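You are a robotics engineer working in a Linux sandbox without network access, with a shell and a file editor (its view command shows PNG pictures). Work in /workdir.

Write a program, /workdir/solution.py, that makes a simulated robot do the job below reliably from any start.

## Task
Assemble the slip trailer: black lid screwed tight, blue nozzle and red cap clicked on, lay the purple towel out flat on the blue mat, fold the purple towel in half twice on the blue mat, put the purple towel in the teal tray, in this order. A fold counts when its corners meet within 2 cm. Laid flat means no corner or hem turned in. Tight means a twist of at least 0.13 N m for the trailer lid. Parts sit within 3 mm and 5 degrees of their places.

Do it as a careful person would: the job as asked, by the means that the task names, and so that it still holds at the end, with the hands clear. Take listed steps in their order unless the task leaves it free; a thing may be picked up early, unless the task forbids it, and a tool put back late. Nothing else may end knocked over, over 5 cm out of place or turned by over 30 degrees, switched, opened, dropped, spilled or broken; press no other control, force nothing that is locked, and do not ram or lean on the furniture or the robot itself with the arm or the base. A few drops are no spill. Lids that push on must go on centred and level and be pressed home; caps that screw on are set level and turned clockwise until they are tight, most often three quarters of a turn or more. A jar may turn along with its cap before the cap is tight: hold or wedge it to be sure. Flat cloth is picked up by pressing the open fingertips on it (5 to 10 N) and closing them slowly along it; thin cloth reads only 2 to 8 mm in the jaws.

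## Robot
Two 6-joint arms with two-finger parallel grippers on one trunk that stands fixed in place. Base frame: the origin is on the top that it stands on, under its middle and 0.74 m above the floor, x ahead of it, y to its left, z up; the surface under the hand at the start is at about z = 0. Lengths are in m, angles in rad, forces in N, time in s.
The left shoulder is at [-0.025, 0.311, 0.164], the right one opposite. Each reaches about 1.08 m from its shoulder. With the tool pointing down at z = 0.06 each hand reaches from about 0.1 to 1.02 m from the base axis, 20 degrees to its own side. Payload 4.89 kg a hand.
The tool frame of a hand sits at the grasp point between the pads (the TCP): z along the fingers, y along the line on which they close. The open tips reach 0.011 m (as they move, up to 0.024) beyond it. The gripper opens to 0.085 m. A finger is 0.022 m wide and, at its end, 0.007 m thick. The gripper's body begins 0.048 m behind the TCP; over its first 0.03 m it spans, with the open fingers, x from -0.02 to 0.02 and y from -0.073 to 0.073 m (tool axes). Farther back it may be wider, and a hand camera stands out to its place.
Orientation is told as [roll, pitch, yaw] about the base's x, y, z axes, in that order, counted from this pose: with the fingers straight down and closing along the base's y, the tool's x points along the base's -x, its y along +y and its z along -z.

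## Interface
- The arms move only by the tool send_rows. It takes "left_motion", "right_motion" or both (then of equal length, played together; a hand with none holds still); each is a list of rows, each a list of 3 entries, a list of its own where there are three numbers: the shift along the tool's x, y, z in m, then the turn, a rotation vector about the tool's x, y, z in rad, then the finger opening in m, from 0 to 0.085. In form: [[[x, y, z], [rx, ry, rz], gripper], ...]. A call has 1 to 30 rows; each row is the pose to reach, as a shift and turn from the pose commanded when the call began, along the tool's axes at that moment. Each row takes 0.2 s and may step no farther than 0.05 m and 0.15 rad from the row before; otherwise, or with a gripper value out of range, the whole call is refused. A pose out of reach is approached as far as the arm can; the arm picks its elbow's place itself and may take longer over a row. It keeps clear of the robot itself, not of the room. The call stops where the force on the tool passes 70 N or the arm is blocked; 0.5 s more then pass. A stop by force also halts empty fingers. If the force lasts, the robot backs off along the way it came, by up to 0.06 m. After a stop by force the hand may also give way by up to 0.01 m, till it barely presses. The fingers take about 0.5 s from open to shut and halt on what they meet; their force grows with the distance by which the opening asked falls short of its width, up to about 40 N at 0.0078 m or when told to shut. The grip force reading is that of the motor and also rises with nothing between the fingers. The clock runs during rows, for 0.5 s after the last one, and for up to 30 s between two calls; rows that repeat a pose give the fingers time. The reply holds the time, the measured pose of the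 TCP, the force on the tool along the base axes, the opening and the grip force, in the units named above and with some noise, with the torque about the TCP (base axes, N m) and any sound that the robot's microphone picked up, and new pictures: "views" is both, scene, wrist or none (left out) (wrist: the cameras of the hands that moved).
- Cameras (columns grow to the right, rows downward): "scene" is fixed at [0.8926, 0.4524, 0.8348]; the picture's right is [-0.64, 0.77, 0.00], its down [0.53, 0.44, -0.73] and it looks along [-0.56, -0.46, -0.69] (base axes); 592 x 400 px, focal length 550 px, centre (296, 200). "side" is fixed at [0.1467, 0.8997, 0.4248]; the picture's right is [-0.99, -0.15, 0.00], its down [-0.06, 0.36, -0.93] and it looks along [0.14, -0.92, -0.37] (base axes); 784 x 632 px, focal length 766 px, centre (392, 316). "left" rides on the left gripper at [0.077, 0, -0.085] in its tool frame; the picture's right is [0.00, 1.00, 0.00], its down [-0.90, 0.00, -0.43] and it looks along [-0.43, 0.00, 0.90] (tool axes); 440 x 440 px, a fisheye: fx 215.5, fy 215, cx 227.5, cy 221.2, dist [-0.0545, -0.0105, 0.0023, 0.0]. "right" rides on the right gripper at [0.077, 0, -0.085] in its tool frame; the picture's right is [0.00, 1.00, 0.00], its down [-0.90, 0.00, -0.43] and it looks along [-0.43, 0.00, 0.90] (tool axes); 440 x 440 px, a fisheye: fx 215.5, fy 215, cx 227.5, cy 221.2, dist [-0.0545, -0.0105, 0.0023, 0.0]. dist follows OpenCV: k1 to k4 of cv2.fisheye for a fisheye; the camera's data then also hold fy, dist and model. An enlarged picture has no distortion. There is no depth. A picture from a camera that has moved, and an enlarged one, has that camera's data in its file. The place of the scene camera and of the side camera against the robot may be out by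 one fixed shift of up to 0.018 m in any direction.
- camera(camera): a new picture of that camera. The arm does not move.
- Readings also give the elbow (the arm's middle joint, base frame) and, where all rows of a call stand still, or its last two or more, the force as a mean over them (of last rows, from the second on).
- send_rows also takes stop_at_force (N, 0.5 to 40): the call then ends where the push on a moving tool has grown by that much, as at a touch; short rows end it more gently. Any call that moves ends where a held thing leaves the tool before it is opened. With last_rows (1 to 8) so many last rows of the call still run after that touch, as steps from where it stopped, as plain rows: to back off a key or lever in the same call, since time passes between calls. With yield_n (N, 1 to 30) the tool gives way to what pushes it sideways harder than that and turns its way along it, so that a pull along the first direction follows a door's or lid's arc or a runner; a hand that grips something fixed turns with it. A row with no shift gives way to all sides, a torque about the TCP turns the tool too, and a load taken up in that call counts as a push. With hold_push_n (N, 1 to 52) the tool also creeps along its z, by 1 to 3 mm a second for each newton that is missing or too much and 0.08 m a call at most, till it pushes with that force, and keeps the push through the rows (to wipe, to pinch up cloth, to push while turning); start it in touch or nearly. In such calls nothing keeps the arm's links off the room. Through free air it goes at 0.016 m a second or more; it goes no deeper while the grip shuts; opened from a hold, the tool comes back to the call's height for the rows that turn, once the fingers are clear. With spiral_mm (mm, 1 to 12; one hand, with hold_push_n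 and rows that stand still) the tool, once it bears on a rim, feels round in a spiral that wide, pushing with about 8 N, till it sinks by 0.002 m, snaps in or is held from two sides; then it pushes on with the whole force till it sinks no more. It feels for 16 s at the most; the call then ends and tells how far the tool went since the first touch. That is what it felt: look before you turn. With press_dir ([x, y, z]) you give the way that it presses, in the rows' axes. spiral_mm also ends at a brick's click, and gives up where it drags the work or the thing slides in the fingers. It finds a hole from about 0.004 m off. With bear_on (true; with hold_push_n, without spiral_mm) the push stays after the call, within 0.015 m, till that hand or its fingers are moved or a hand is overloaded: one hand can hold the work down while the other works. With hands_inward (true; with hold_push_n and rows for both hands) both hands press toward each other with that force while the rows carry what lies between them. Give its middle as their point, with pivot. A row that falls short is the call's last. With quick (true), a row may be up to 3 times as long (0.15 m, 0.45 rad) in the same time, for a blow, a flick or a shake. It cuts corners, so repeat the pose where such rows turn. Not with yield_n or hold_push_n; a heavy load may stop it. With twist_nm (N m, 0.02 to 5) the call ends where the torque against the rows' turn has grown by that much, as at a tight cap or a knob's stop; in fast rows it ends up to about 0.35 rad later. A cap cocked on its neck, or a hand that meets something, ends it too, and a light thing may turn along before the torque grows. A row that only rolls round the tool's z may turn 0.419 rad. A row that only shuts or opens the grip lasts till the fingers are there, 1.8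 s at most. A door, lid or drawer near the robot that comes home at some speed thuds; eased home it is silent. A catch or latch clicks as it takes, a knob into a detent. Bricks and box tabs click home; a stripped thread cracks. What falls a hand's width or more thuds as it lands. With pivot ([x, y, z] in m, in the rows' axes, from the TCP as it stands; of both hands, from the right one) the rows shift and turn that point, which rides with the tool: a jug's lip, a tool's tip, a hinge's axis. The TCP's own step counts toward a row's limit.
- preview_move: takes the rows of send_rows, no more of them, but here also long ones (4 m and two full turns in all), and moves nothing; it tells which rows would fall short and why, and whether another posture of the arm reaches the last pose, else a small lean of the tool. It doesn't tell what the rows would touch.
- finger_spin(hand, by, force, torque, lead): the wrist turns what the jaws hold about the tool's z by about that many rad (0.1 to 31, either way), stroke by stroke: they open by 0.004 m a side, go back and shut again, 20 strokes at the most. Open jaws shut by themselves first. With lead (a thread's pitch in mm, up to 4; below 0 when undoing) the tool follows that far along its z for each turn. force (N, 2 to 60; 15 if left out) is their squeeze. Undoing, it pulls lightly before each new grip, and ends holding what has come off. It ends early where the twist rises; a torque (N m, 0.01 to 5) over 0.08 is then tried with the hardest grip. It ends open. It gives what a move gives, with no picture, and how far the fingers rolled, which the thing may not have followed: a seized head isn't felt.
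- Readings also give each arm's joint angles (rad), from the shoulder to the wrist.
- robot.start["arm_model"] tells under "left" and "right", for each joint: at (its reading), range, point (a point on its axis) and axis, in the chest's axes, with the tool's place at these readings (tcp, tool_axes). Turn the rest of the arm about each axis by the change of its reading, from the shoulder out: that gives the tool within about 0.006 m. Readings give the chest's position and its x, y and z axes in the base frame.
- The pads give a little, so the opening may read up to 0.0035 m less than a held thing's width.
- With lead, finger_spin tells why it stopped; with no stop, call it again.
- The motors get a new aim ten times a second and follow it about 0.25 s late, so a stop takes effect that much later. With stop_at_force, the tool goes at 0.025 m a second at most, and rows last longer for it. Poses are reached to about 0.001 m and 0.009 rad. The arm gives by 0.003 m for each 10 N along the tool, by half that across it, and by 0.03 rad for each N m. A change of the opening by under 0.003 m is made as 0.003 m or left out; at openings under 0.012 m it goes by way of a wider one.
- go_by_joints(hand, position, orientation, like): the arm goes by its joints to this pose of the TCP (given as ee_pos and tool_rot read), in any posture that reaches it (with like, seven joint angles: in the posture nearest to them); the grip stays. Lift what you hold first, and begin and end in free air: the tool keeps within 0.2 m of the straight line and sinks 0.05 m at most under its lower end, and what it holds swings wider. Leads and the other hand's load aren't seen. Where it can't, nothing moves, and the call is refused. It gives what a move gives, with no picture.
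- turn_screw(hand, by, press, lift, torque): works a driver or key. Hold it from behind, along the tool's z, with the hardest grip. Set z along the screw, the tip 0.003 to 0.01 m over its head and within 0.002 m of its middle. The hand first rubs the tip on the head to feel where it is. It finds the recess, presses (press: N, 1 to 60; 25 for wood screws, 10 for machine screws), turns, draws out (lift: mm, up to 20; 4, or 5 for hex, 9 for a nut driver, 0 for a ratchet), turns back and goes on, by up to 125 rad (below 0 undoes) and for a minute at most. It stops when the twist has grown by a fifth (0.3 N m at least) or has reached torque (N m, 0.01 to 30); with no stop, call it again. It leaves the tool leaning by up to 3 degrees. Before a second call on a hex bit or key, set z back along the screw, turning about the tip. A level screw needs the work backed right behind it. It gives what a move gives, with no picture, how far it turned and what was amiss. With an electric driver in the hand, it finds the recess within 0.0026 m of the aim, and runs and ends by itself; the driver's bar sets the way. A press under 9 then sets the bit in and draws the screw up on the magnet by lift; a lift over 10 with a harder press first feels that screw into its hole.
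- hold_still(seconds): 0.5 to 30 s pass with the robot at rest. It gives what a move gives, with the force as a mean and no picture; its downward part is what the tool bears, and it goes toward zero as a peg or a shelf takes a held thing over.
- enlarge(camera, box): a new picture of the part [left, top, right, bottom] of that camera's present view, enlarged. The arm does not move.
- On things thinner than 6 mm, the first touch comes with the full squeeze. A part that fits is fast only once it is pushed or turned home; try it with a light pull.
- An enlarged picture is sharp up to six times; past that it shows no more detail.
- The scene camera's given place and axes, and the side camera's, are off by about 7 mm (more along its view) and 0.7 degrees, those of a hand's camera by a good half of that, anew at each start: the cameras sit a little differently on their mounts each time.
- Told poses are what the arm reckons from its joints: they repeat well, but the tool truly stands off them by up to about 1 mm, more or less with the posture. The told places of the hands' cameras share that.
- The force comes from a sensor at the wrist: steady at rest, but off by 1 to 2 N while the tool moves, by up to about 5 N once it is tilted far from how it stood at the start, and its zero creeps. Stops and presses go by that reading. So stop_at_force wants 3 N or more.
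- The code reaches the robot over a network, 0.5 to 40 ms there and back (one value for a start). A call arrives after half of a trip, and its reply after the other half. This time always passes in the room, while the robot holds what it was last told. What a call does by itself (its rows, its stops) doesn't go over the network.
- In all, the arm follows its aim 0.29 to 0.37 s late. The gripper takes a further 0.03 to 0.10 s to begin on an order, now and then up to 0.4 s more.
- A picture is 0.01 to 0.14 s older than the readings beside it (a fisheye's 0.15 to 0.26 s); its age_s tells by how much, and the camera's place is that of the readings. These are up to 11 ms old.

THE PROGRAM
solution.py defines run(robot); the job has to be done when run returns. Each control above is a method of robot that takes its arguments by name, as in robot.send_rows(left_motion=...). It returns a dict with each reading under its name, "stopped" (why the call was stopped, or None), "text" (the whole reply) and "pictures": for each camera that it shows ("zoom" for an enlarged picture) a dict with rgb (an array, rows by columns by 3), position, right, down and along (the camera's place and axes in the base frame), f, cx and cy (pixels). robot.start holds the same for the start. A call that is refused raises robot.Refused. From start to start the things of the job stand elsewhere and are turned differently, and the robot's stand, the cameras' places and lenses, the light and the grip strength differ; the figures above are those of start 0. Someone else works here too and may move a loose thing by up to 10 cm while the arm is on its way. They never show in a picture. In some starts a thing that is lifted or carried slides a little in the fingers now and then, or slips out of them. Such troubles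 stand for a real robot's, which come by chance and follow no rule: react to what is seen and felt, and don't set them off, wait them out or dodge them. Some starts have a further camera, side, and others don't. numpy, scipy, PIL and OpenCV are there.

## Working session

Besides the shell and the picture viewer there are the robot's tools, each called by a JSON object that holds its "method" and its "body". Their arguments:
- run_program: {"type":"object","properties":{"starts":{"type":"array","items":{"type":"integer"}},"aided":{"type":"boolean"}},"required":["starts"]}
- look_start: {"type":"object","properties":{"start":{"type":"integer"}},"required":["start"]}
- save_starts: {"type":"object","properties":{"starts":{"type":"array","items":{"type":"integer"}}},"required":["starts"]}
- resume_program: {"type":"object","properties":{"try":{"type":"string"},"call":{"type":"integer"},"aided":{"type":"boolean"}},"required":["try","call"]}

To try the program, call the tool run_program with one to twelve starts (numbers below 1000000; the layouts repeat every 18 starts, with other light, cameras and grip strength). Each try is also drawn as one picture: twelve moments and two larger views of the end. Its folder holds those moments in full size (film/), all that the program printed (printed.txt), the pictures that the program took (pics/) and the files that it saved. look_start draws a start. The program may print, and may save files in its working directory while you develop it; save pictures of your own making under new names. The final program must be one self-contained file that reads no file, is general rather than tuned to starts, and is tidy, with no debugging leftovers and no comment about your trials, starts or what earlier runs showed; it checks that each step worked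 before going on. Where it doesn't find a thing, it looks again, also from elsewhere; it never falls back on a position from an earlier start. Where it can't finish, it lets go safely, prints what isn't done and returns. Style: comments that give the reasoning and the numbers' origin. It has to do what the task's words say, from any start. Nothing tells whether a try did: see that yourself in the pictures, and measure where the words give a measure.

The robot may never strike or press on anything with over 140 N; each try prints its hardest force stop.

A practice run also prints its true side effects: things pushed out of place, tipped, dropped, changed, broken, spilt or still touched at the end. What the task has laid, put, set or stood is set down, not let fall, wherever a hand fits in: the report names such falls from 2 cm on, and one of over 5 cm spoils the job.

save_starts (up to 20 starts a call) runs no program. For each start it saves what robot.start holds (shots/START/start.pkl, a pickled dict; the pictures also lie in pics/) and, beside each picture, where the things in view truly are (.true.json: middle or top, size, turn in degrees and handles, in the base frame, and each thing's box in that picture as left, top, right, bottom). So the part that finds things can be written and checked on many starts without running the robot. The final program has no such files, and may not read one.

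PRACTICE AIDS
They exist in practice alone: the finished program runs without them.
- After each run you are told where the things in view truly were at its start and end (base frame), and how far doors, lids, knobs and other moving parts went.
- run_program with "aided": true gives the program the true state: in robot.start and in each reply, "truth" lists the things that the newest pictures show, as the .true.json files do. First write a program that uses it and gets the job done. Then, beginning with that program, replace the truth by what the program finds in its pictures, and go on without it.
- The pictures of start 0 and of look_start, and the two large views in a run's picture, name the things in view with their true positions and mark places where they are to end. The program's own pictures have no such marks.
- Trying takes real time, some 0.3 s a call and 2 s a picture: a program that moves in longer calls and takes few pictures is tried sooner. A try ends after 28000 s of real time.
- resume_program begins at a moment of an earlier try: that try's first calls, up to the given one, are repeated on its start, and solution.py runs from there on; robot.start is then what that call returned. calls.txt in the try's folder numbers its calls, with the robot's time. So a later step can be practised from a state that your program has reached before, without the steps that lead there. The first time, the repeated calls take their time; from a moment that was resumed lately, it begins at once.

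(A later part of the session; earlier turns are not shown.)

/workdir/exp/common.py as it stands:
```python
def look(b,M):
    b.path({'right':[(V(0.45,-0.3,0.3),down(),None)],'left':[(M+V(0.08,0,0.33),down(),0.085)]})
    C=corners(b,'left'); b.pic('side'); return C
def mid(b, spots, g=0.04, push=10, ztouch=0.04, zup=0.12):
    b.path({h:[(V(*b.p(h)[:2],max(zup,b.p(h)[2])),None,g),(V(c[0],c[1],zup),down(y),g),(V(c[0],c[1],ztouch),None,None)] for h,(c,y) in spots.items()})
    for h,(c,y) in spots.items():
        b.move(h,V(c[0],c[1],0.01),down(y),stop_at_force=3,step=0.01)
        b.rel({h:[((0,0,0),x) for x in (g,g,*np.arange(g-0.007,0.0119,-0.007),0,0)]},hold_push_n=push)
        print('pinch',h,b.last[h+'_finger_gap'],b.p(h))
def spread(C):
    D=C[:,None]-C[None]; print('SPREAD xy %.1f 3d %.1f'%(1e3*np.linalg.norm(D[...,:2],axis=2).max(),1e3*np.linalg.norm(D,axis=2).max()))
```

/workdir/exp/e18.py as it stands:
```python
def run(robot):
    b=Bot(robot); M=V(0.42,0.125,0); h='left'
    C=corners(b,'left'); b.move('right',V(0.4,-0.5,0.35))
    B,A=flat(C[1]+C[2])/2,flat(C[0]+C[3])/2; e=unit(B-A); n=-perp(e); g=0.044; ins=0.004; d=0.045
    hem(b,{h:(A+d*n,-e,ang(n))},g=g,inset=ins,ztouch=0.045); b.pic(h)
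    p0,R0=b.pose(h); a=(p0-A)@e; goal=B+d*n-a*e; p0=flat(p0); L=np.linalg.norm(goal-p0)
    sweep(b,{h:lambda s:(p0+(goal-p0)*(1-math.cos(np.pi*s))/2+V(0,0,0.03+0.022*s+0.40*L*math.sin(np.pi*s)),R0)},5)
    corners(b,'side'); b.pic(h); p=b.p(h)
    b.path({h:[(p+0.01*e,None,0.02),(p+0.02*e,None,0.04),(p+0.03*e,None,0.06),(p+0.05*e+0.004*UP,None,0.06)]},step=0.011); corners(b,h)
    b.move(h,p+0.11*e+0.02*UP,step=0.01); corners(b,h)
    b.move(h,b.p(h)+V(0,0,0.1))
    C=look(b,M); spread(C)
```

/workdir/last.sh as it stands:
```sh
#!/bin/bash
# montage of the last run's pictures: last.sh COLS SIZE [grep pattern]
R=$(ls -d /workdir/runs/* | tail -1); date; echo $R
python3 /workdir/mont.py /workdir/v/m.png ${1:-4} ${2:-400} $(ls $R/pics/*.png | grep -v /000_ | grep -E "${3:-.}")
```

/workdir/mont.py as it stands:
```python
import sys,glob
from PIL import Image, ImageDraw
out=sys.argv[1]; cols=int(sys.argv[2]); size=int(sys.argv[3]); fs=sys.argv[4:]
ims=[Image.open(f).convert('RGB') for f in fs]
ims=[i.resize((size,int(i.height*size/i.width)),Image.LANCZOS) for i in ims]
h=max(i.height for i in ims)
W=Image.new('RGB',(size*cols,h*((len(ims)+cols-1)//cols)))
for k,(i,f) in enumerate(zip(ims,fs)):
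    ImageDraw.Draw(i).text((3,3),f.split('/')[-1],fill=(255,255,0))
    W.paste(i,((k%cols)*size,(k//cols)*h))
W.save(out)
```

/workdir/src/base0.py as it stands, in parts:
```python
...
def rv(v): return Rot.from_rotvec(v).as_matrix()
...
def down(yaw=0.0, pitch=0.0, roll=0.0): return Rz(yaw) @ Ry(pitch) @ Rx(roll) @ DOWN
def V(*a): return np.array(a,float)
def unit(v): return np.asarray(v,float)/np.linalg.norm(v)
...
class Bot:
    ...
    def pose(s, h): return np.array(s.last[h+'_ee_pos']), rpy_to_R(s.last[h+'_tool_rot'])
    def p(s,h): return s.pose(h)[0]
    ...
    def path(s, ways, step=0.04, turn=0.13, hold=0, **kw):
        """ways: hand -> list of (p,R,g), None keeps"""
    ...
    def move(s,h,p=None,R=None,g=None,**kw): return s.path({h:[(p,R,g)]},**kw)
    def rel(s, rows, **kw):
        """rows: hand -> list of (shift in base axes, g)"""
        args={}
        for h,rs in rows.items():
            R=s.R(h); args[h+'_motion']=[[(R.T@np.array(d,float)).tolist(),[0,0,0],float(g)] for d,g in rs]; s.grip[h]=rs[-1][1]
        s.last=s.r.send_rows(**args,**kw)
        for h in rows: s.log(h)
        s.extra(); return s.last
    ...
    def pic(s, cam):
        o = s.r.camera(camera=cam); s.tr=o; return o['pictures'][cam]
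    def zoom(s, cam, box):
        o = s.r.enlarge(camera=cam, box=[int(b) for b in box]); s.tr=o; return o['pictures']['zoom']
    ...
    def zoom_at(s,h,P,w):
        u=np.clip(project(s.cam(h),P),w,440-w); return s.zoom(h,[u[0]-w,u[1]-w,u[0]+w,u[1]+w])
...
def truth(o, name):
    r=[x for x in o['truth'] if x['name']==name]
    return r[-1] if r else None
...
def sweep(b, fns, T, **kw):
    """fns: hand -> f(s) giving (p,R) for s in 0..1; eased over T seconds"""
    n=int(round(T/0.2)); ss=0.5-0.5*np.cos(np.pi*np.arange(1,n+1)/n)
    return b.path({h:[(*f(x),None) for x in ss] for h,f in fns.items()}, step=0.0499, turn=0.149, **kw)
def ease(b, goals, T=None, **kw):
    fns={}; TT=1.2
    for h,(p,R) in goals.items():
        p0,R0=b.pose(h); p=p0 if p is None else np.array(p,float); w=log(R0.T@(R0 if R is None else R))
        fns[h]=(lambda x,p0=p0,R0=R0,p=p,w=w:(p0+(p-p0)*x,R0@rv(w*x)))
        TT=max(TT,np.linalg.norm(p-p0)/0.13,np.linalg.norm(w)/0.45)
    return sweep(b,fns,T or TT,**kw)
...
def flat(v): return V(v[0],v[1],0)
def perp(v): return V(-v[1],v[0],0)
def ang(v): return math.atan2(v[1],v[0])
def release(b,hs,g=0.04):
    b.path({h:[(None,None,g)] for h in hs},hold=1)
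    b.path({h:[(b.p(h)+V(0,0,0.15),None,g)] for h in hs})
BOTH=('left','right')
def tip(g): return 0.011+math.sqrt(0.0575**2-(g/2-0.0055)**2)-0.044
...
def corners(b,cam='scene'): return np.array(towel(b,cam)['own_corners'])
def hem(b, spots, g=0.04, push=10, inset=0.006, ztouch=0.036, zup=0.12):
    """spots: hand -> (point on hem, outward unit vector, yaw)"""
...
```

View /workdir/v/m.png

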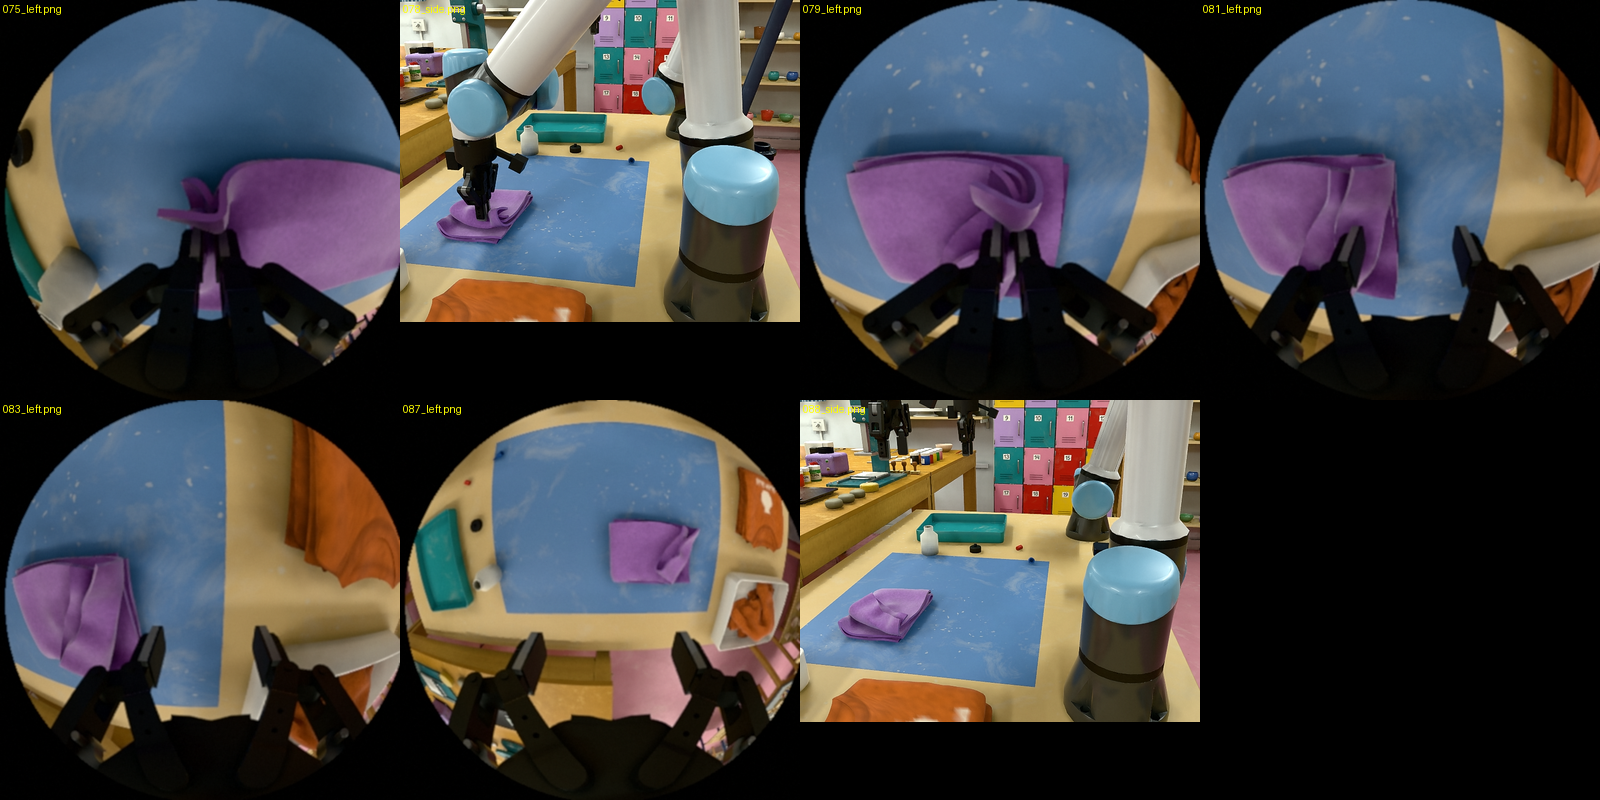

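```bash
cd /workdir
cat >> exp/common.py <<'E'
def lay(b,hs,d,run,z1,roll,T=None,brush=0.3):
    P={h:b.pose(h) for h in hs}; S=lambda s:min(1,s/0.9); ax=np.cross(UP,d)
    sweep(b,{h:(lambda s,p0=p0,R0=R0:(p0+d*run*s-UP*(p0[2]-z1)*(brush*S(s)+(1-brush)*S(s)**2.2),rv(ax*roll*S(s)**2)@R0)) for h,(p0,R0) in P.items()},T or 5.6)
def slide_off(b,hs,d):
    b.path({h:[(None,None,0.03)] for h in hs},hold=1); b.path({h:[(b.p(h)+0.04*d+0.02*UP,None,None)] for h in hs},step=0.02); b.path({h:[(b.p(h)+0.15*UP,None,None)] for h in hs})
E
cat > exp/e19.py <<'E'
def run(robot):
    b=Bot(robot); M=V(0.42,0.125,0)
    C=corners(b,'left')
    near,far=flat(C[0]+C[1])/2,flat(C[2]+C[3])/2; e=unit(far-near); W=np.linalg.norm(far-near)/2-0.014
    b.move('left',V(0.6,0.2,0.25),down(ang(e)))
    mid(b,{'left':(far-0.014*e,ang(e)),'right':(near+0.014*e,ang(e))})
    ease(b,{h:(flat(b.p(h))+0.24*UP,None) for h in BOTH})
    ease(b,{'left':(M+V(W+0.03,0.17,0.225),down(0)),'right':(M+V(-W+0.03,0.17,0.225),down(0))})
    corners(b,'side')
    lay(b,BOTH,V(0,-1,0),0.29,0.034,0)
    release(b,BOTH)
    C=look(b,M)
    op=flat(C.mean(0)); e=perp(unit(flat(C[2]+C[3]-C[0]-C[1])))
    b.move('left',V(0.45,0.3,0.25),down(-np.pi/2))
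    mid(b,{'left':(op-0.018*e,ang(-e)),'right':(op-0.17*e,ang(e))},g=0.05,ztouch=0.05)
    ease(b,{h:(flat(b.p(h))+0.18*UP,None) for h in BOTH})
    ease(b,{'left':(M+V(-0.13,0.076,0.16),down(-np.pi/2)),'right':(M+V(-0.13,-0.076,0.16),down(np.pi/2))})
    spread(corners(b,'side'))
    lay(b,BOTH,V(1,0,0),0.22,0.04,0.95)
    spread(corners(b,'side'))
    slide_off(b,BOTH,V(1,0,0))
    C=look(b,M); spread(C)
E
cat src/base0.py src/kin0.py exp/common.py exp/e19.py > solution.py
```

```text
(no output)
```

{"method": "resume_program", "body": {"try": "015_start0", "call": 33, "aided": true}}

```text
start 0: the program ran to its end; ended at 144 s after 33 calls; force stops 0; side effects: none; picture: runs/021_start0/film.png
truly, at the start (base frame, m): slip trailer bottle middle [0.543, -0.162, 0.042], turned 14.0 degrees; trailer lid middle [0.409, -0.198, 0.013], turned -108.0 degrees; trailer nozzle middle [0.233, -0.135, 0.007], turned -75.0 degrees; nozzle cap middle [0.278, -0.233, 0.008], turned 59.0 degrees; purple towel middle [0.3, 0.172, 0.021], its own corners [[0.219, 0.154, 0.003], [0.323, 0.248, 0.004], [0.432, 0.155, 0.003], [0.239, 0.075, 0.003]], 29% lying open; blue mat top [0.42, 0.125, 0.0], turned -90.0 degrees; teal tray top [0.489, -0.382, 0.004], turned -85.0 degrees; teal tray middle [0.489, -0.382, 0.02], turned 5.0 degrees
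truly, at the end (base frame, m): slip trailer bottle middle [0.543, -0.162, 0.042], turned 14.0 degrees; trailer lid middle [0.409, -0.198, 0.013], turned -108.0 degrees; trailer nozzle middle [0.233, -0.135, 0.007], turned -75.0 degrees; nozzle cap middle [0.278, -0.233, 0.008], turned 59.0 degrees; purple towel middle [0.436, 0.126, 0.012], its own corners [[0.353, 0.211, 0.007], [0.368, 0.224, 0.018], [0.396, 0.224, 0.003], [0.36, 0.207, 0.003]], 29% lying open; blue mat top [0.42, 0.125, 0.0], turned -90.0 degrees; teal tray top [0.489, -0.382, 0.004], turned -85.0 degrees; teal tray middle [0.489, -0.382, 0.02], turned 5.0 degrees; clay pat middle [0.86, -0.275, 0.134], turned -79.0 degrees; clay pat middle [0.86, -0.35, 0.134], turned -81.0 degrees
TOWEL [[[0.388, -0.095, 0.003], [0.36, 0.301, 0.003], [0.625, 0.319, 0.009], [0.653, -0.064, 0.01]], 0.97, 0.012]
pinch left 0.0041 [0.6255 0.1261 0.0266]
pinch right 0.0041 [0.3888 0.1053 0.0275]
TOWEL [[[0.307, 0.272, 0.018], [0.313, 0.301, 0.019], [0.585, 0.298, 0.018], [0.578, 0.274, 0.022]], 0.09, 0.214]
TOWEL [[[0.312, 0.179, 0.003], [0.318, 0.187, 0.009], [0.593, 0.175, 0.01], [0.587, 0.165, 0.003]], 0.51, 0.019]
pinch left 0.0081 [0.4529 0.1579 0.0294]
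pinch right 0.0089 [0.4456 0.0071 0.0305]
TOWEL [[[0.314, 0.21, 0.003], [0.272, 0.226, 0.021], [0.322, 0.223, 0.02], [0.319, 0.207, 0.003]], 0.11, 0.154]
SPREAD xy 50.7 3d 53.8
TOWEL [[[0.354, 0.212, 0.008], [0.369, 0.224, 0.017], [0.396, 0.224, 0.003], [0.361, 0.207, 0.003]], 0.27, 0.042]
SPREAD xy 43.7 3d 44.0
TOWEL [[[0.353, 0.211, 0.007], [0.368, 0.224, 0.018], [0.396, 0.224, 0.003], [0.36, 0.207, 0.003]], 0.29, 0.034]
SPREAD xy 44.9 3d 45.1
```

```bash
cd /workdir && R=$(ls -d runs/* | tail -1); python3 mont.py v/m.png 4 400 $(ls $R/pics/*.png | tail -7); tail -4 $R/log.txt
```

```text
l t 140.6 [0.5496, 0.2015, 0.2096] [-0.948, -0.005, -1.569] F [-0.4, -1.7, 0.8] T [0.15, -0.14, -0.2] gap 0.0297 0.1 
r t 140.6 [0.5503, 0.0488, 0.2092] [0.944, 0.002, 1.576] F [-1.1, -1.6, 0.1] T [0.18, -0.15, -0.12] gap 0.0305 0.1 
r t 144.2 [0.4497, -0.3, 0.3002] [0.005, 0.003, 0.002] F [0.1, 0.3, 0.0] T [-0.05, 0.02, 0.01] gap 0.0305 0.1 
l t 144.2 [0.5003, 0.125, 0.3301] [0.0, 0.0, 0.0] F [0.2, -0.2, -0.4] T [0.05, 0.02, 0.01] gap 0.0848 0.1 
```

View /workdir/v/m.png

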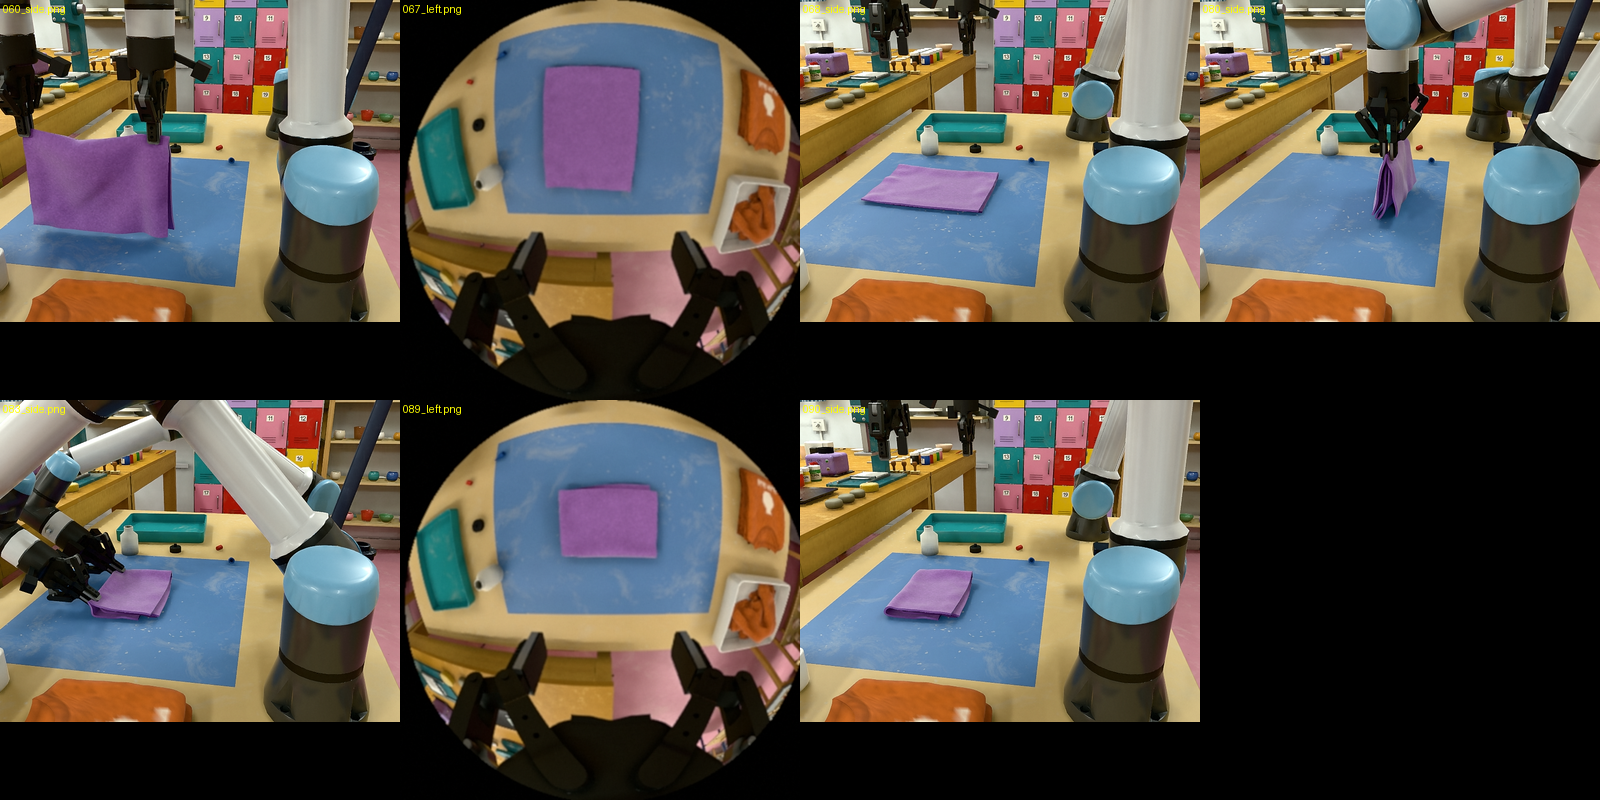

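```bash
cd /workdir
cat > exp/e20.py <<'E'
def run(robot):
    b=Bot(robot); M=V(0.42,0.125,0); h='left'
    C=corners(b,'left'); b.move('right',V(0.4,-0.5,0.35))
    B,A=flat(C[1]+C[2])/2,flat(C[0]+C[3])/2; e=unit(B-A); n=-perp(e); g=0.042; ins=0.003; d=0.022
    hem(b,{h:(A+d*n,-e,ang(n))},g=g,inset=ins,ztouch=0.045); b.pic(h)
    p0,R0=b.pose(h); a=(p0-A)@e; roll=1.2; ax=np.cross(UP,e); T=tip(0.008)
    goal=B+d*n-a*e; p0=flat(p0); L=np.linalg.norm(goal-p0)
    def f(s):
        R=rv(ax*roll*s)@R0
        return p0+(goal-p0)*(1-math.cos(np.pi*s))/2+V(0,0,0.006+0.032*s+0.40*L*math.sin(np.pi*s))-R[:,2]*T,R
    sweep(b,{h:f},6)
    corners(b,'side'); b.pic(h); p=b.p(h)
    b.move(h,p+0.006*UP,None,0.03,hold=1); corners(b,h)
    b.move(h,p+0.06*e+0.03*UP,step=0.01); corners(b,h)
    b.move(h,b.p(h)+V(0,0,0.1))
    C=look(b,M); spread(C)
E
cat src/base0.py src/kin0.py exp/common.py exp/e20.py > solution.py
```

```text
(no output)
```

{"method": "resume_program", "body": {"try": "016_start0", "call": 48, "aided": true}}

```text
start 0: the program ran to its end; ended at 128 s after 17 calls; force stops 0; side effects: none; picture: runs/022_start0/film.png
truly, at the start (base frame, m): slip trailer bottle middle [0.543, -0.162, 0.042], turned 14.0 degrees; trailer lid middle [0.409, -0.198, 0.013], turned -108.0 degrees; trailer nozzle middle [0.233, -0.135, 0.007], turned -75.0 degrees; nozzle cap middle [0.278, -0.233, 0.008], turned 59.0 degrees; purple towel middle [0.3, 0.172, 0.021], its own corners [[0.219, 0.154, 0.003], [0.323, 0.248, 0.004], [0.432, 0.155, 0.003], [0.239, 0.075, 0.003]], 29% lying open; blue mat top [0.42, 0.125, 0.0], turned -90.0 degrees; teal tray top [0.489, -0.382, 0.004], turned -85.0 degrees; teal tray middle [0.489, -0.382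, 0.02], turned 5.0 degrees
truly, at the end (base frame, m): slip trailer bottle middle [0.543, -0.162, 0.042], turned 14.0 degrees; trailer lid middle [0.409, -0.198, 0.013], turned -108.0 degrees; trailer nozzle middle [0.233, -0.135, 0.007], turned -75.0 degrees; nozzle cap middle [0.278, -0.233, 0.008], turned 59.0 degrees; purple towel middle [0.489, 0.205, 0.014], its own corners [[0.44, 0.318, 0.033], [0.441, 0.316, 0.007], [0.448, 0.323, 0.003], [0.398, 0.127, 0.003]], 33% lying open; blue mat top [0.42, 0.125, 0.0], turned -90.0 degrees; teal tray top [0.489, -0.382, 0.004], turned -85.0 degrees; teal tray middle [0.489, -0.382, 0.02], turned 5.0 degrees; clay pat middle [0.86, -0.275, 0.134], turned -79.0 degrees; clay pat middle [0.86, -0.35, 0.134], turned -81.0 degrees
TOWEL [[[0.438, -0.069, 0.007], [0.441, 0.316, 0.01], [0.448, 0.323, 0.003], [0.449, -0.066, 0.003]], 0.52, 0.033]
pinch left 0.0043 [ 0.4669 -0.0259  0.03  ]
TOWEL [[[0.437, 0.282, 0.051], [0.441, 0.316, 0.01], [0.448, 0.323, 0.003], [0.398, 0.127, 0.003]], 0.33, 0.051]
TOWEL [[[0.437, 0.294, 0.06], [0.441, 0.316, 0.01], [0.448, 0.323, 0.003], [0.398, 0.127, 0.003]], 0.33, 0.06]
TOWEL [[[0.44, 0.318, 0.033], [0.441, 0.316, 0.007], [0.448, 0.323, 0.003], [0.398, 0.127, 0.003]], 0.33, 0.049]
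TOWEL [[[0.44, 0.318, 0.033], [0.441, 0.316, 0.007], [0.448, 0.323, 0.003], [0.398, 0.127, 0.003]], 0.33, 0.049]
SPREAD xy 202.3 3d 202.3
```

```bash
cd /workdir && R=$(ls -d runs/* | tail -1); python3 mont.py v/m.png 4 400 $(ls $R/pics/*.png | tail -7)
```

```text
(no output)
```

View /workdir/v/m.png

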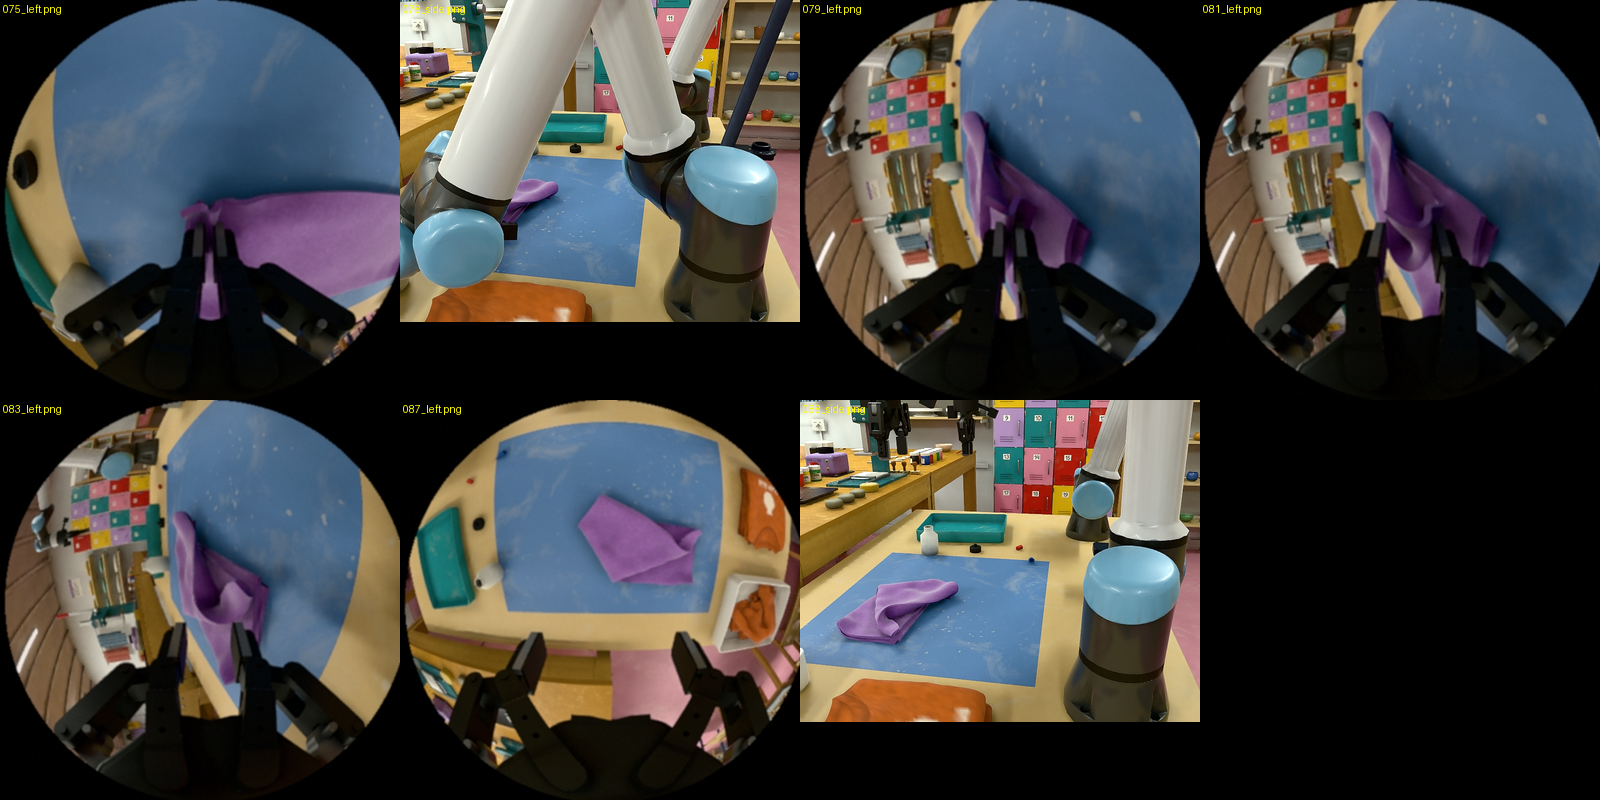

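```bash
cd /workdir
cat >> exp/common.py <<'E'
def edge_pinch(b,h,c,n,yaw,g,inset,roll,push,keep=1.0):
    """c point on hem, n outward; roll>0 lowers the outer finger; keep=1: inner finger stays"""
    R=rv(np.cross(UP,n)*roll)@down(yaw); m=flat(c)-n*(inset+g/2)
    P=lambda z:m+UP*z-R[:,2]*tip(g)
    b.path({h:[(V(*b.p(h)[:2],max(0.1,b.p(h)[2])),None,g),(P(0.07),R,g),(P(0.022),None,None)]})
    b.move(h,P(-0.01),R,stop_at_force=3,step=0.01)
    b.rel({h:[(-keep*n*(g-max(x,0.008))/2,x) for x in (g,g,*np.arange(g-0.007,0.0119,-0.007),0,0)]},hold_push_n=push)
E
cat > exp/e21.py <<'E'
def run(robot):
    b=Bot(robot); M=V(0.42,0.125,0)
    b.move('left',V(0.45,0.3,0.25)); k=0
    for d,g,ins,roll,push,keep in ((0.02,0.056,-0.006,0.09,10,1),(0.02,0.056,-0.006,0.09,10,1),(0.02,0.056,-0.006,0.0,10,1),(0.02,0.056,0.004,0.0,10,1),(0.02,0.056,0.004,0.0,20,1),(0.02,0.044,-0.006,0.12,10,1),(0.02,0.056,-0.006,0.15,10,1),(0.035,0.056,0.004,0.0,10,0),(0.02,0.07,-0.006,0.08,10,1),(0.02,0.044,-0.006,0.12,10,1)):
        h=BOTH[k%2]; k+=1; C=np.array(truth(b.r.camera(camera='side'),'purple towel')['own_corners'])
        B,A=flat(C[1]+C[2])/2,flat(C[0]+C[3])/2; e=unit(B-A); n=-perp(e); ix=[1,2] if h=='left' else [0,3]
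        o=e if h=='left' else -e; c=(B if h=='left' else A); c=c+o*max((C[i]-c)@o for i in ix)
        edge_pinch(b,h,c+d*n,o,ang(n),g,ins,roll,push,keep); g0=b.last[h+'_finger_gap']; p=b.p(h); b.zoom_at(h,flat(p),60)
        b.move(h,p+0.06*UP-0.01*o,hold=1,views='wrist'); b.zoom_at(h,b.p(h)-0.02*UP,60); D=np.array(truth(b.r.camera(camera='side'),'purple towel')['own_corners'])
        print(h,d,g,ins,roll,push,keep,'gap',g0,b.last[h+'_finger_gap'],'z',p[2],'was',C[ix].ravel(),'lifted',D[ix].ravel())
        b.move(h,p+0.004*UP,views='wrist'); b.move(h,p+0.004*UP+0.02*o,None,0.055,hold=1); b.move(h,b.p(h)+0.07*UP)
E
cat src/base0.py src/kin0.py exp/common.py exp/e21.py > solution.py
```

```text
(no output)
```

{"method": "resume_program", "body": {"try": "016_start0", "call": 48, "aided": true}}

```text
start 0: the program ran to its end; ended at 222 s after 111 calls; force stops 0; side effects: none; picture: runs/023_start0/film.png
truly, at the start (base frame, m): slip trailer bottle middle [0.543, -0.162, 0.042], turned 14.0 degrees; trailer lid middle [0.409, -0.198, 0.013], turned -108.0 degrees; trailer nozzle middle [0.233, -0.135, 0.007], turned -75.0 degrees; nozzle cap middle [0.278, -0.233, 0.008], turned 59.0 degrees; purple towel middle [0.3, 0.172, 0.021], its own corners [[0.219, 0.154, 0.003], [0.323, 0.248, 0.004], [0.432, 0.155, 0.003], [0.239, 0.075, 0.003]], 29% lying open; blue mat top [0.42, 0.125, 0.0], turned -90.0 degrees; teal tray top [0.489, -0.382, 0.004], turned -85.0 degrees; teal tray middle [0.489, -0.382, 0.02], turned 5.0 degrees
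truly, at the end (base frame, m): slip trailer bottle middle [0.543, -0.162, 0.042], turned 14.0 degrees; trailer lid middle [0.409, -0.198, 0.013], turned -108.0 degrees; trailer nozzle middle [0.233, -0.135, 0.007], turned -75.0 degrees; nozzle cap middle [0.278, -0.233, 0.008], turned 59.0 degrees; purple towel middle [0.489, 0.094, 0.007], its own corners [[0.431, -0.095, 0.01], [0.407, 0.27, 0.014], [0.42, 0.282, 0.003], [0.43, -0.095, 0.003]], 50% lying open; blue mat top [0.42, 0.125, 0.0], turned -90.0 degrees; teal tray top [0.489, -0.382, 0.004], turned -85.0 degrees; teal tray middle [0.489, -0.382, 0.02], turned 5.0 degrees; folded orange t-shirt middle [0.351, 0.55, 0.031], turned -89.0 degrees; folded orange t-shirt middle [0.35, 0.542, 0.01], turned -91.0 degrees; shirt basket middle [0.65, 0.57, 0.03], turned -90.0 degrees; orange t-shirt middle [0.655, 0.575, 0.036], its own corners (two of the hem, then the upper outer ends) [[0.585, 0.573, 0.006], [0.646, 0.574, 0.006], [0.685, 0.479, 0.005], [0.598, 0.656, 0.009]], the middle of its top edge [0.74, 0.577, 0.007], 19% lying open; clay pat middle [0.86, -0.2, 0.134], turned -79.0 degrees; clay pat middle [0.86, -0.275, 0.134], turned -79.0 degrees
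left 0.02 0.056 -0.006 0.09 10 1 gap 0.0076 0.0059 z 0.0286 was [0.441 0.316 0.01  0.448 0.323 0.003] lifted [0.446 0.27  0.095 0.455 0.269 0.075]
right 0.02 0.056 -0.006 0.09 10 1 gap 0.0092 0.0081 z 0.0308 was [ 0.438 -0.069  0.007  0.449 -0.066  0.003] lifted [ 0.438 -0.019  0.071  0.447 -0.016  0.061]
left 0.02 0.056 -0.006 0.0 10 1 gap 0.0081 0.0067 z 0.0321 was [0.429 0.305 0.007 0.439 0.308 0.003] lifted [0.431 0.253 0.071 0.442 0.255 0.061]
right 0.02 0.056 0.004 0.0 10 1 gap 0.0089 0.0084 z 0.0307 was [ 0.44  -0.08   0.009  0.44  -0.081  0.003] lifted [ 0.435 -0.02   0.061  0.442 -0.02   0.042]
left 0.02 0.056 0.004 0.0 20 1 gap 0.0084 0.0084 z 0.029 was [0.425 0.304 0.008 0.433 0.307 0.003] lifted [0.429 0.252 0.051 0.43  0.243 0.053]
right 0.02 0.044 -0.006 0.12 10 1 gap 0.0084 0.0081 z 0.029 was [ 0.434 -0.071  0.007  0.439 -0.076  0.003] lifted [ 0.439 -0.035  0.091  0.447 -0.036  0.066]
left 0.02 0.056 -0.006 0.15 10 1 gap 0.0084 0.0084 z 0.0275 was [0.419 0.285 0.009 0.424 0.29  0.003] lifted [0.425 0.237 0.071 0.428 0.235 0.063]
right 0.035 0.056 0.004 0.0 10 0 gap 0.01 0.0092 z 0.0303 was [ 0.437 -0.079  0.015  0.44  -0.079  0.003] lifted [ 0.438 -0.051  0.068  0.439 -0.039  0.049]
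left 0.02 0.07 -0.006 0.08 10 1 gap 0.0092 0.0092 z 0.0283 was [0.415 0.273 0.012 0.421 0.287 0.003] lifted [0.434 0.221 0.104 0.426 0.219 0.066]
right 0.02 0.044 -0.006 0.12 10 1 gap 0.0084 0.0081 z 0.0289 was [ 0.431 -0.095  0.008  0.434 -0.098  0.003] lifted [ 0.431 -0.061  0.075  0.431 -0.058  0.058]
```

```bash
cd /workdir && ./last.sh 6 260 zoom
```

```text
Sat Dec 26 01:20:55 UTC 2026
/workdir/runs/023_start0
```

View /workdir/v/m.png

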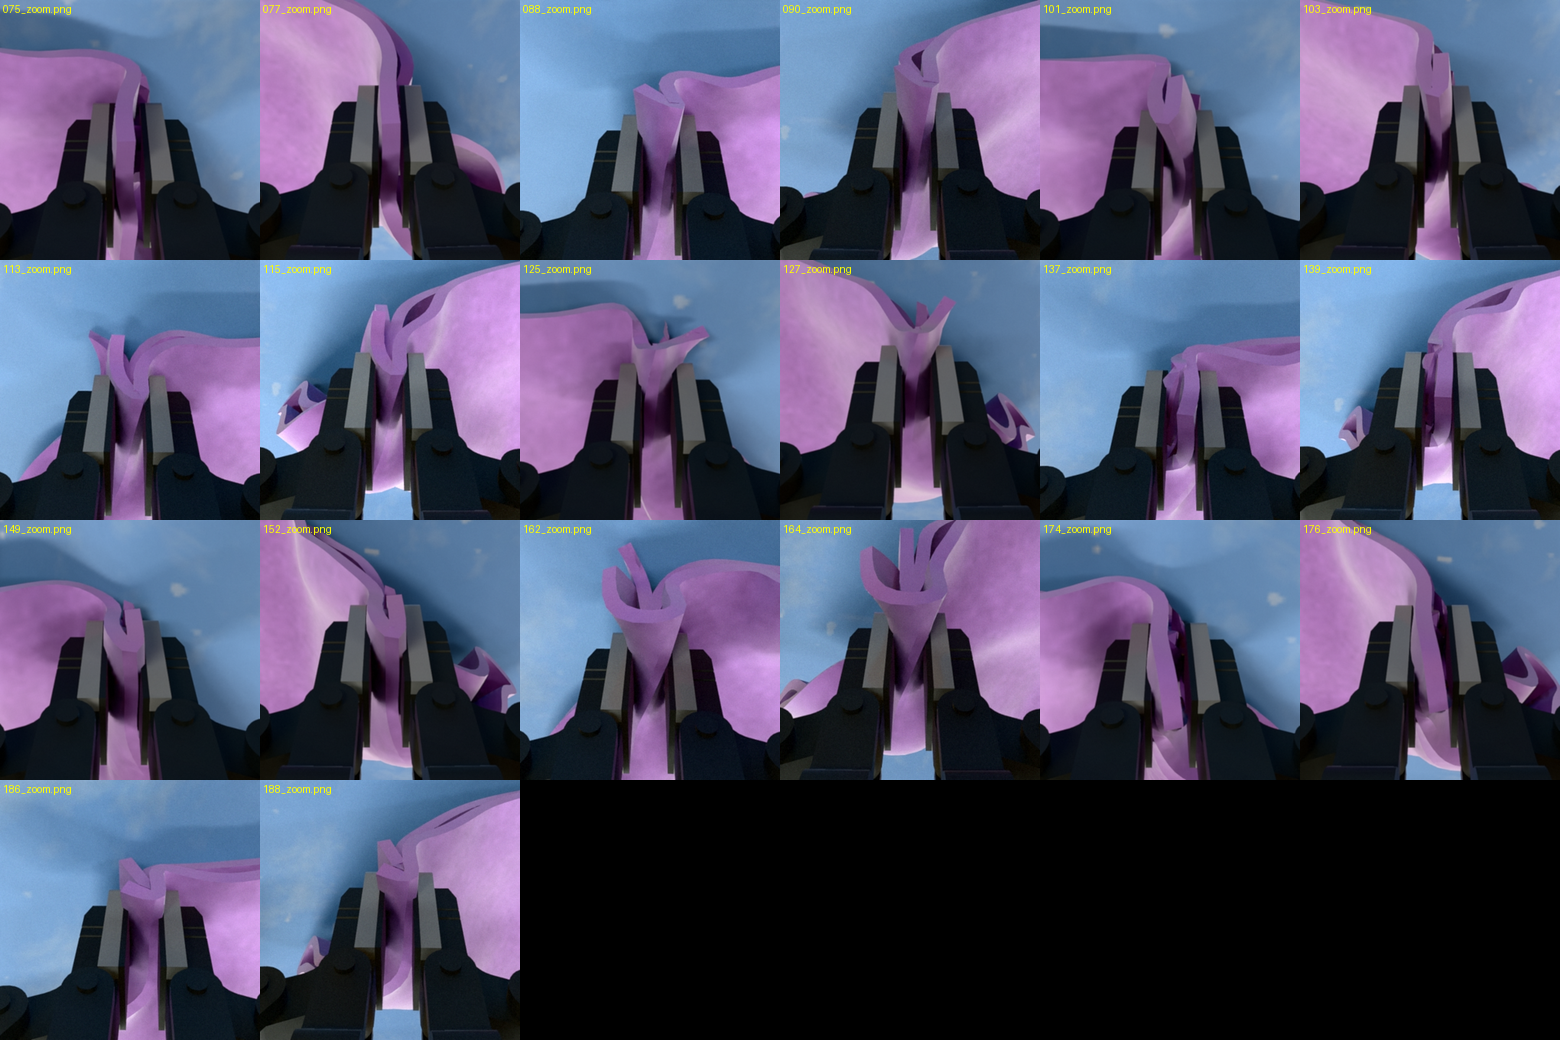

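```bash
cd /workdir
cat >> exp/common.py <<'E'
def flip(b,h,goal,e,roll=1.2,rise=0.40):
    p0,R0=b.pose(h); T=tip(0.008); ax=np.cross(UP,e); p0=flat(p0+R0[:,2]*T); L=np.linalg.norm(goal-p0)
    roll-=math.asin(-R0[:,2]@e)
    def f(s):
        R=rv(ax*roll*s)@R0
        return p0+(goal-p0)*(1-math.cos(np.pi*s))/2+V(0,0,0.006+0.032*s+rise*L*math.sin(np.pi*s))-R[:,2]*T,R
    sweep(b,{h:f},6)
    corners(b,'side'); b.pic(h); p=b.p(h)
    b.move(h,p+0.006*UP,None,0.03,hold=1)
    b.move(h,p+0.07*e+0.03*UP,step=0.01)
    b.move(h,b.p(h)+V(0,0,0.1))
E
cat > exp/e20.py <<'E'
def run(robot):
    b=Bot(robot); M=V(0.42,0.125,0); h='left'
    C=corners(b,'left'); b.move('right',V(0.4,-0.5,0.35))
    B,A=flat(C[1]+C[2])/2,flat(C[0]+C[3])/2; e=unit(B-A); n=-perp(e); g=0.056; ins=-0.006; d=0.022
    edge_pinch(b,h,A+d*n,-e,ang(n),g,ins,0.12,10); b.pic(h); print(b.last[h+'_finger_gap'])
    a=(b.p(h)+b.R(h)[:,2]*tip(0.008)-A)@e
    flip(b,h,B+d*n-a*e,e)
    C=look(b,M); spread(C); b.move('left',V(0.4,0.6,0.35))
    c=flat(C.mean(0)); h='right'
    edge_pinch(b,h,c+0.05*n,e,ang(n),0.065,-0.006,0.15,10); b.pic(h); print(b.last[h+'_finger_gap'])
    ease(b,{h:(b.p(h)+V(0,-0.06,0.22),down(ang(n)))}); spread(corners(b,'scene'))
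    T=V(0.489,-0.382,0); y=math.radians(5); u=V(math.cos(y),math.sin(y),0)
    ease(b,{h:(V(0.42,-0.1,0.33),down(y-np.pi/2))})
    ease(b,{h:(T-0.085*u+V(0,0,0.25),None)})
    ease(b,{h:(T-0.085*u+V(0,0,0.2),None)})
    p0,R0=b.pose(h)
    sweep(b,{h:lambda s:(p0+0.135*u*math.sin(s*np.pi/2)-UP*0.158*(0.3*s+0.7*(1-math.cos(s*np.pi/2))),R0)},4)
    spread(corners(b,'scene'))
    b.path({h:[(b.p(h)+u*(g-0.015)/2,None,g) for g in (0.025,0.035,0.045,0.055,0.065,0.065)]}); b.move(h,b.p(h)+V(0,0,0.15)); b.move(h,T+V(0.05,0,0.18),down()); spread(corners(b,h)); b.zoom('scene',[20,120,220,280])
E
cat src/base0.py src/kin0.py exp/common.py exp/e20.py > solution.py
```

```text
(no output)
```

{"method": "resume_program", "body": {"try": "016_start0", "call": 48, "aided": true}}

```text
start 0: the program ran to its end; ended at 164 s after 32 calls; force stops 0; side effects: none; picture: runs/024_start0/film.png
truly, at the start (base frame, m): slip trailer bottle middle [0.543, -0.162, 0.042], turned 14.0 degrees; trailer lid middle [0.409, -0.198, 0.013], turned -108.0 degrees; trailer nozzle middle [0.233, -0.135, 0.007], turned -75.0 degrees; nozzle cap middle [0.278, -0.233, 0.008], turned 59.0 degrees; purple towel middle [0.3, 0.172, 0.021], its own corners [[0.219, 0.154, 0.003], [0.323, 0.248, 0.004], [0.432, 0.155, 0.003], [0.239, 0.075, 0.003]], 29% lying open; blue mat top [0.42, 0.125, 0.0], turned -90.0 degrees; teal tray top [0.489, -0.382, 0.004], turned -85.0 degrees; teal tray middle [0.489, -0.382, 0.02], turned 5.0 degrees
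truly, at the end (base frame, m): slip trailer bottle middle [0.543, -0.162, 0.042], turned 14.0 degrees; trailer lid middle [0.409, -0.198, 0.013], turned -108.0 degrees; trailer nozzle middle [0.233, -0.135, 0.007], turned -75.0 degrees; nozzle cap middle [0.278, -0.233, 0.008], turned 59.0 degrees; purple towel middle [0.513, -0.387, 0.024], its own corners [[0.583, -0.322, 0.011], [0.568, -0.324, 0.018], [0.573, -0.336, 0.011], [0.565, -0.314, 0.056]], 22% lying open; blue mat top [0.42, 0.125, 0.0], turned -90.0 degrees; teal tray top [0.489, -0.382, 0.004], turned -85.0 degrees; teal tray middle [0.489, -0.382, 0.02], turned 5.0 degrees; clay pat middle [0.86, -0.35, 0.134], turned -81.0 degrees; folded orange t-shirt middle [0.351, 0.55, 0.031], turned -89.0 degrees; clay pat middle [0.86, -0.275, 0.134], turned -79.0 degrees; round sponge middle [0.87, -0.46, 0.134]; folded orange t-shirt middle [0.35, 0.542, 0.01], turned -91.0 degrees; clay pat middle [0.86, -0.2, 0.134], turned -79.0 degrees; orange t-shirt middle [0.655, 0.575, 0.036], its own corners (two of the hem, then the upper outer ends) [[0.585, 0.573, 0.006], [0.646, 0.574, 0.006], [0.685, 0.479, 0.005], [0.598, 0.656, 0.009]], the middle of its top edge [0.74, 0.577, 0.007], 19% lying open; shirt basket middle [0.65, 0.57, 0.03], turned -90.0 degrees
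TOWEL [[[0.438, -0.069, 0.007], [0.441, 0.316, 0.01], [0.448, 0.323, 0.003], [0.449, -0.066, 0.003]], 0.52, 0.033]
0.0084
TOWEL [[[0.442, 0.288, 0.045], [0.441, 0.316, 0.01], [0.448, 0.323, 0.003], [0.449, 0.277, 0.036]], 0.25, 0.062]
TOWEL [[[0.438, 0.335, 0.012], [0.441, 0.315, 0.007], [0.448, 0.323, 0.003], [0.442, 0.311, 0.029]], 0.26, 0.044]
SPREAD xy 24.3 3d 29.7
0.0143
TOWEL [[[0.449, 0.232, 0.215], [0.442, 0.226, 0.221], [0.449, 0.224, 0.205], [0.448, 0.19, 0.278]], 0.09, 0.278]
SPREAD xy 42.0 3d 80.5
TOWEL [[[0.559, -0.333, 0.02], [0.55, -0.325, 0.025], [0.557, -0.332, 0.015], [0.528, -0.34, 0.08]], 0.19, 0.08]
SPREAD xy 31.8 3d 71.6
TOWEL [[[0.583, -0.322, 0.011], [0.568, -0.324, 0.018], [0.573, -0.336, 0.011], [0.565, -0.314, 0.056]], 0.22, 0.063]
SPREAD xy 23.4 3d 50.7
```

```bash
cd /workdir && R=$(ls -d runs/* | tail -1); python3 mont.py v/m.png 5 320 $(ls $R/pics/*.png | tail -10)
```

```text
(no output)
```

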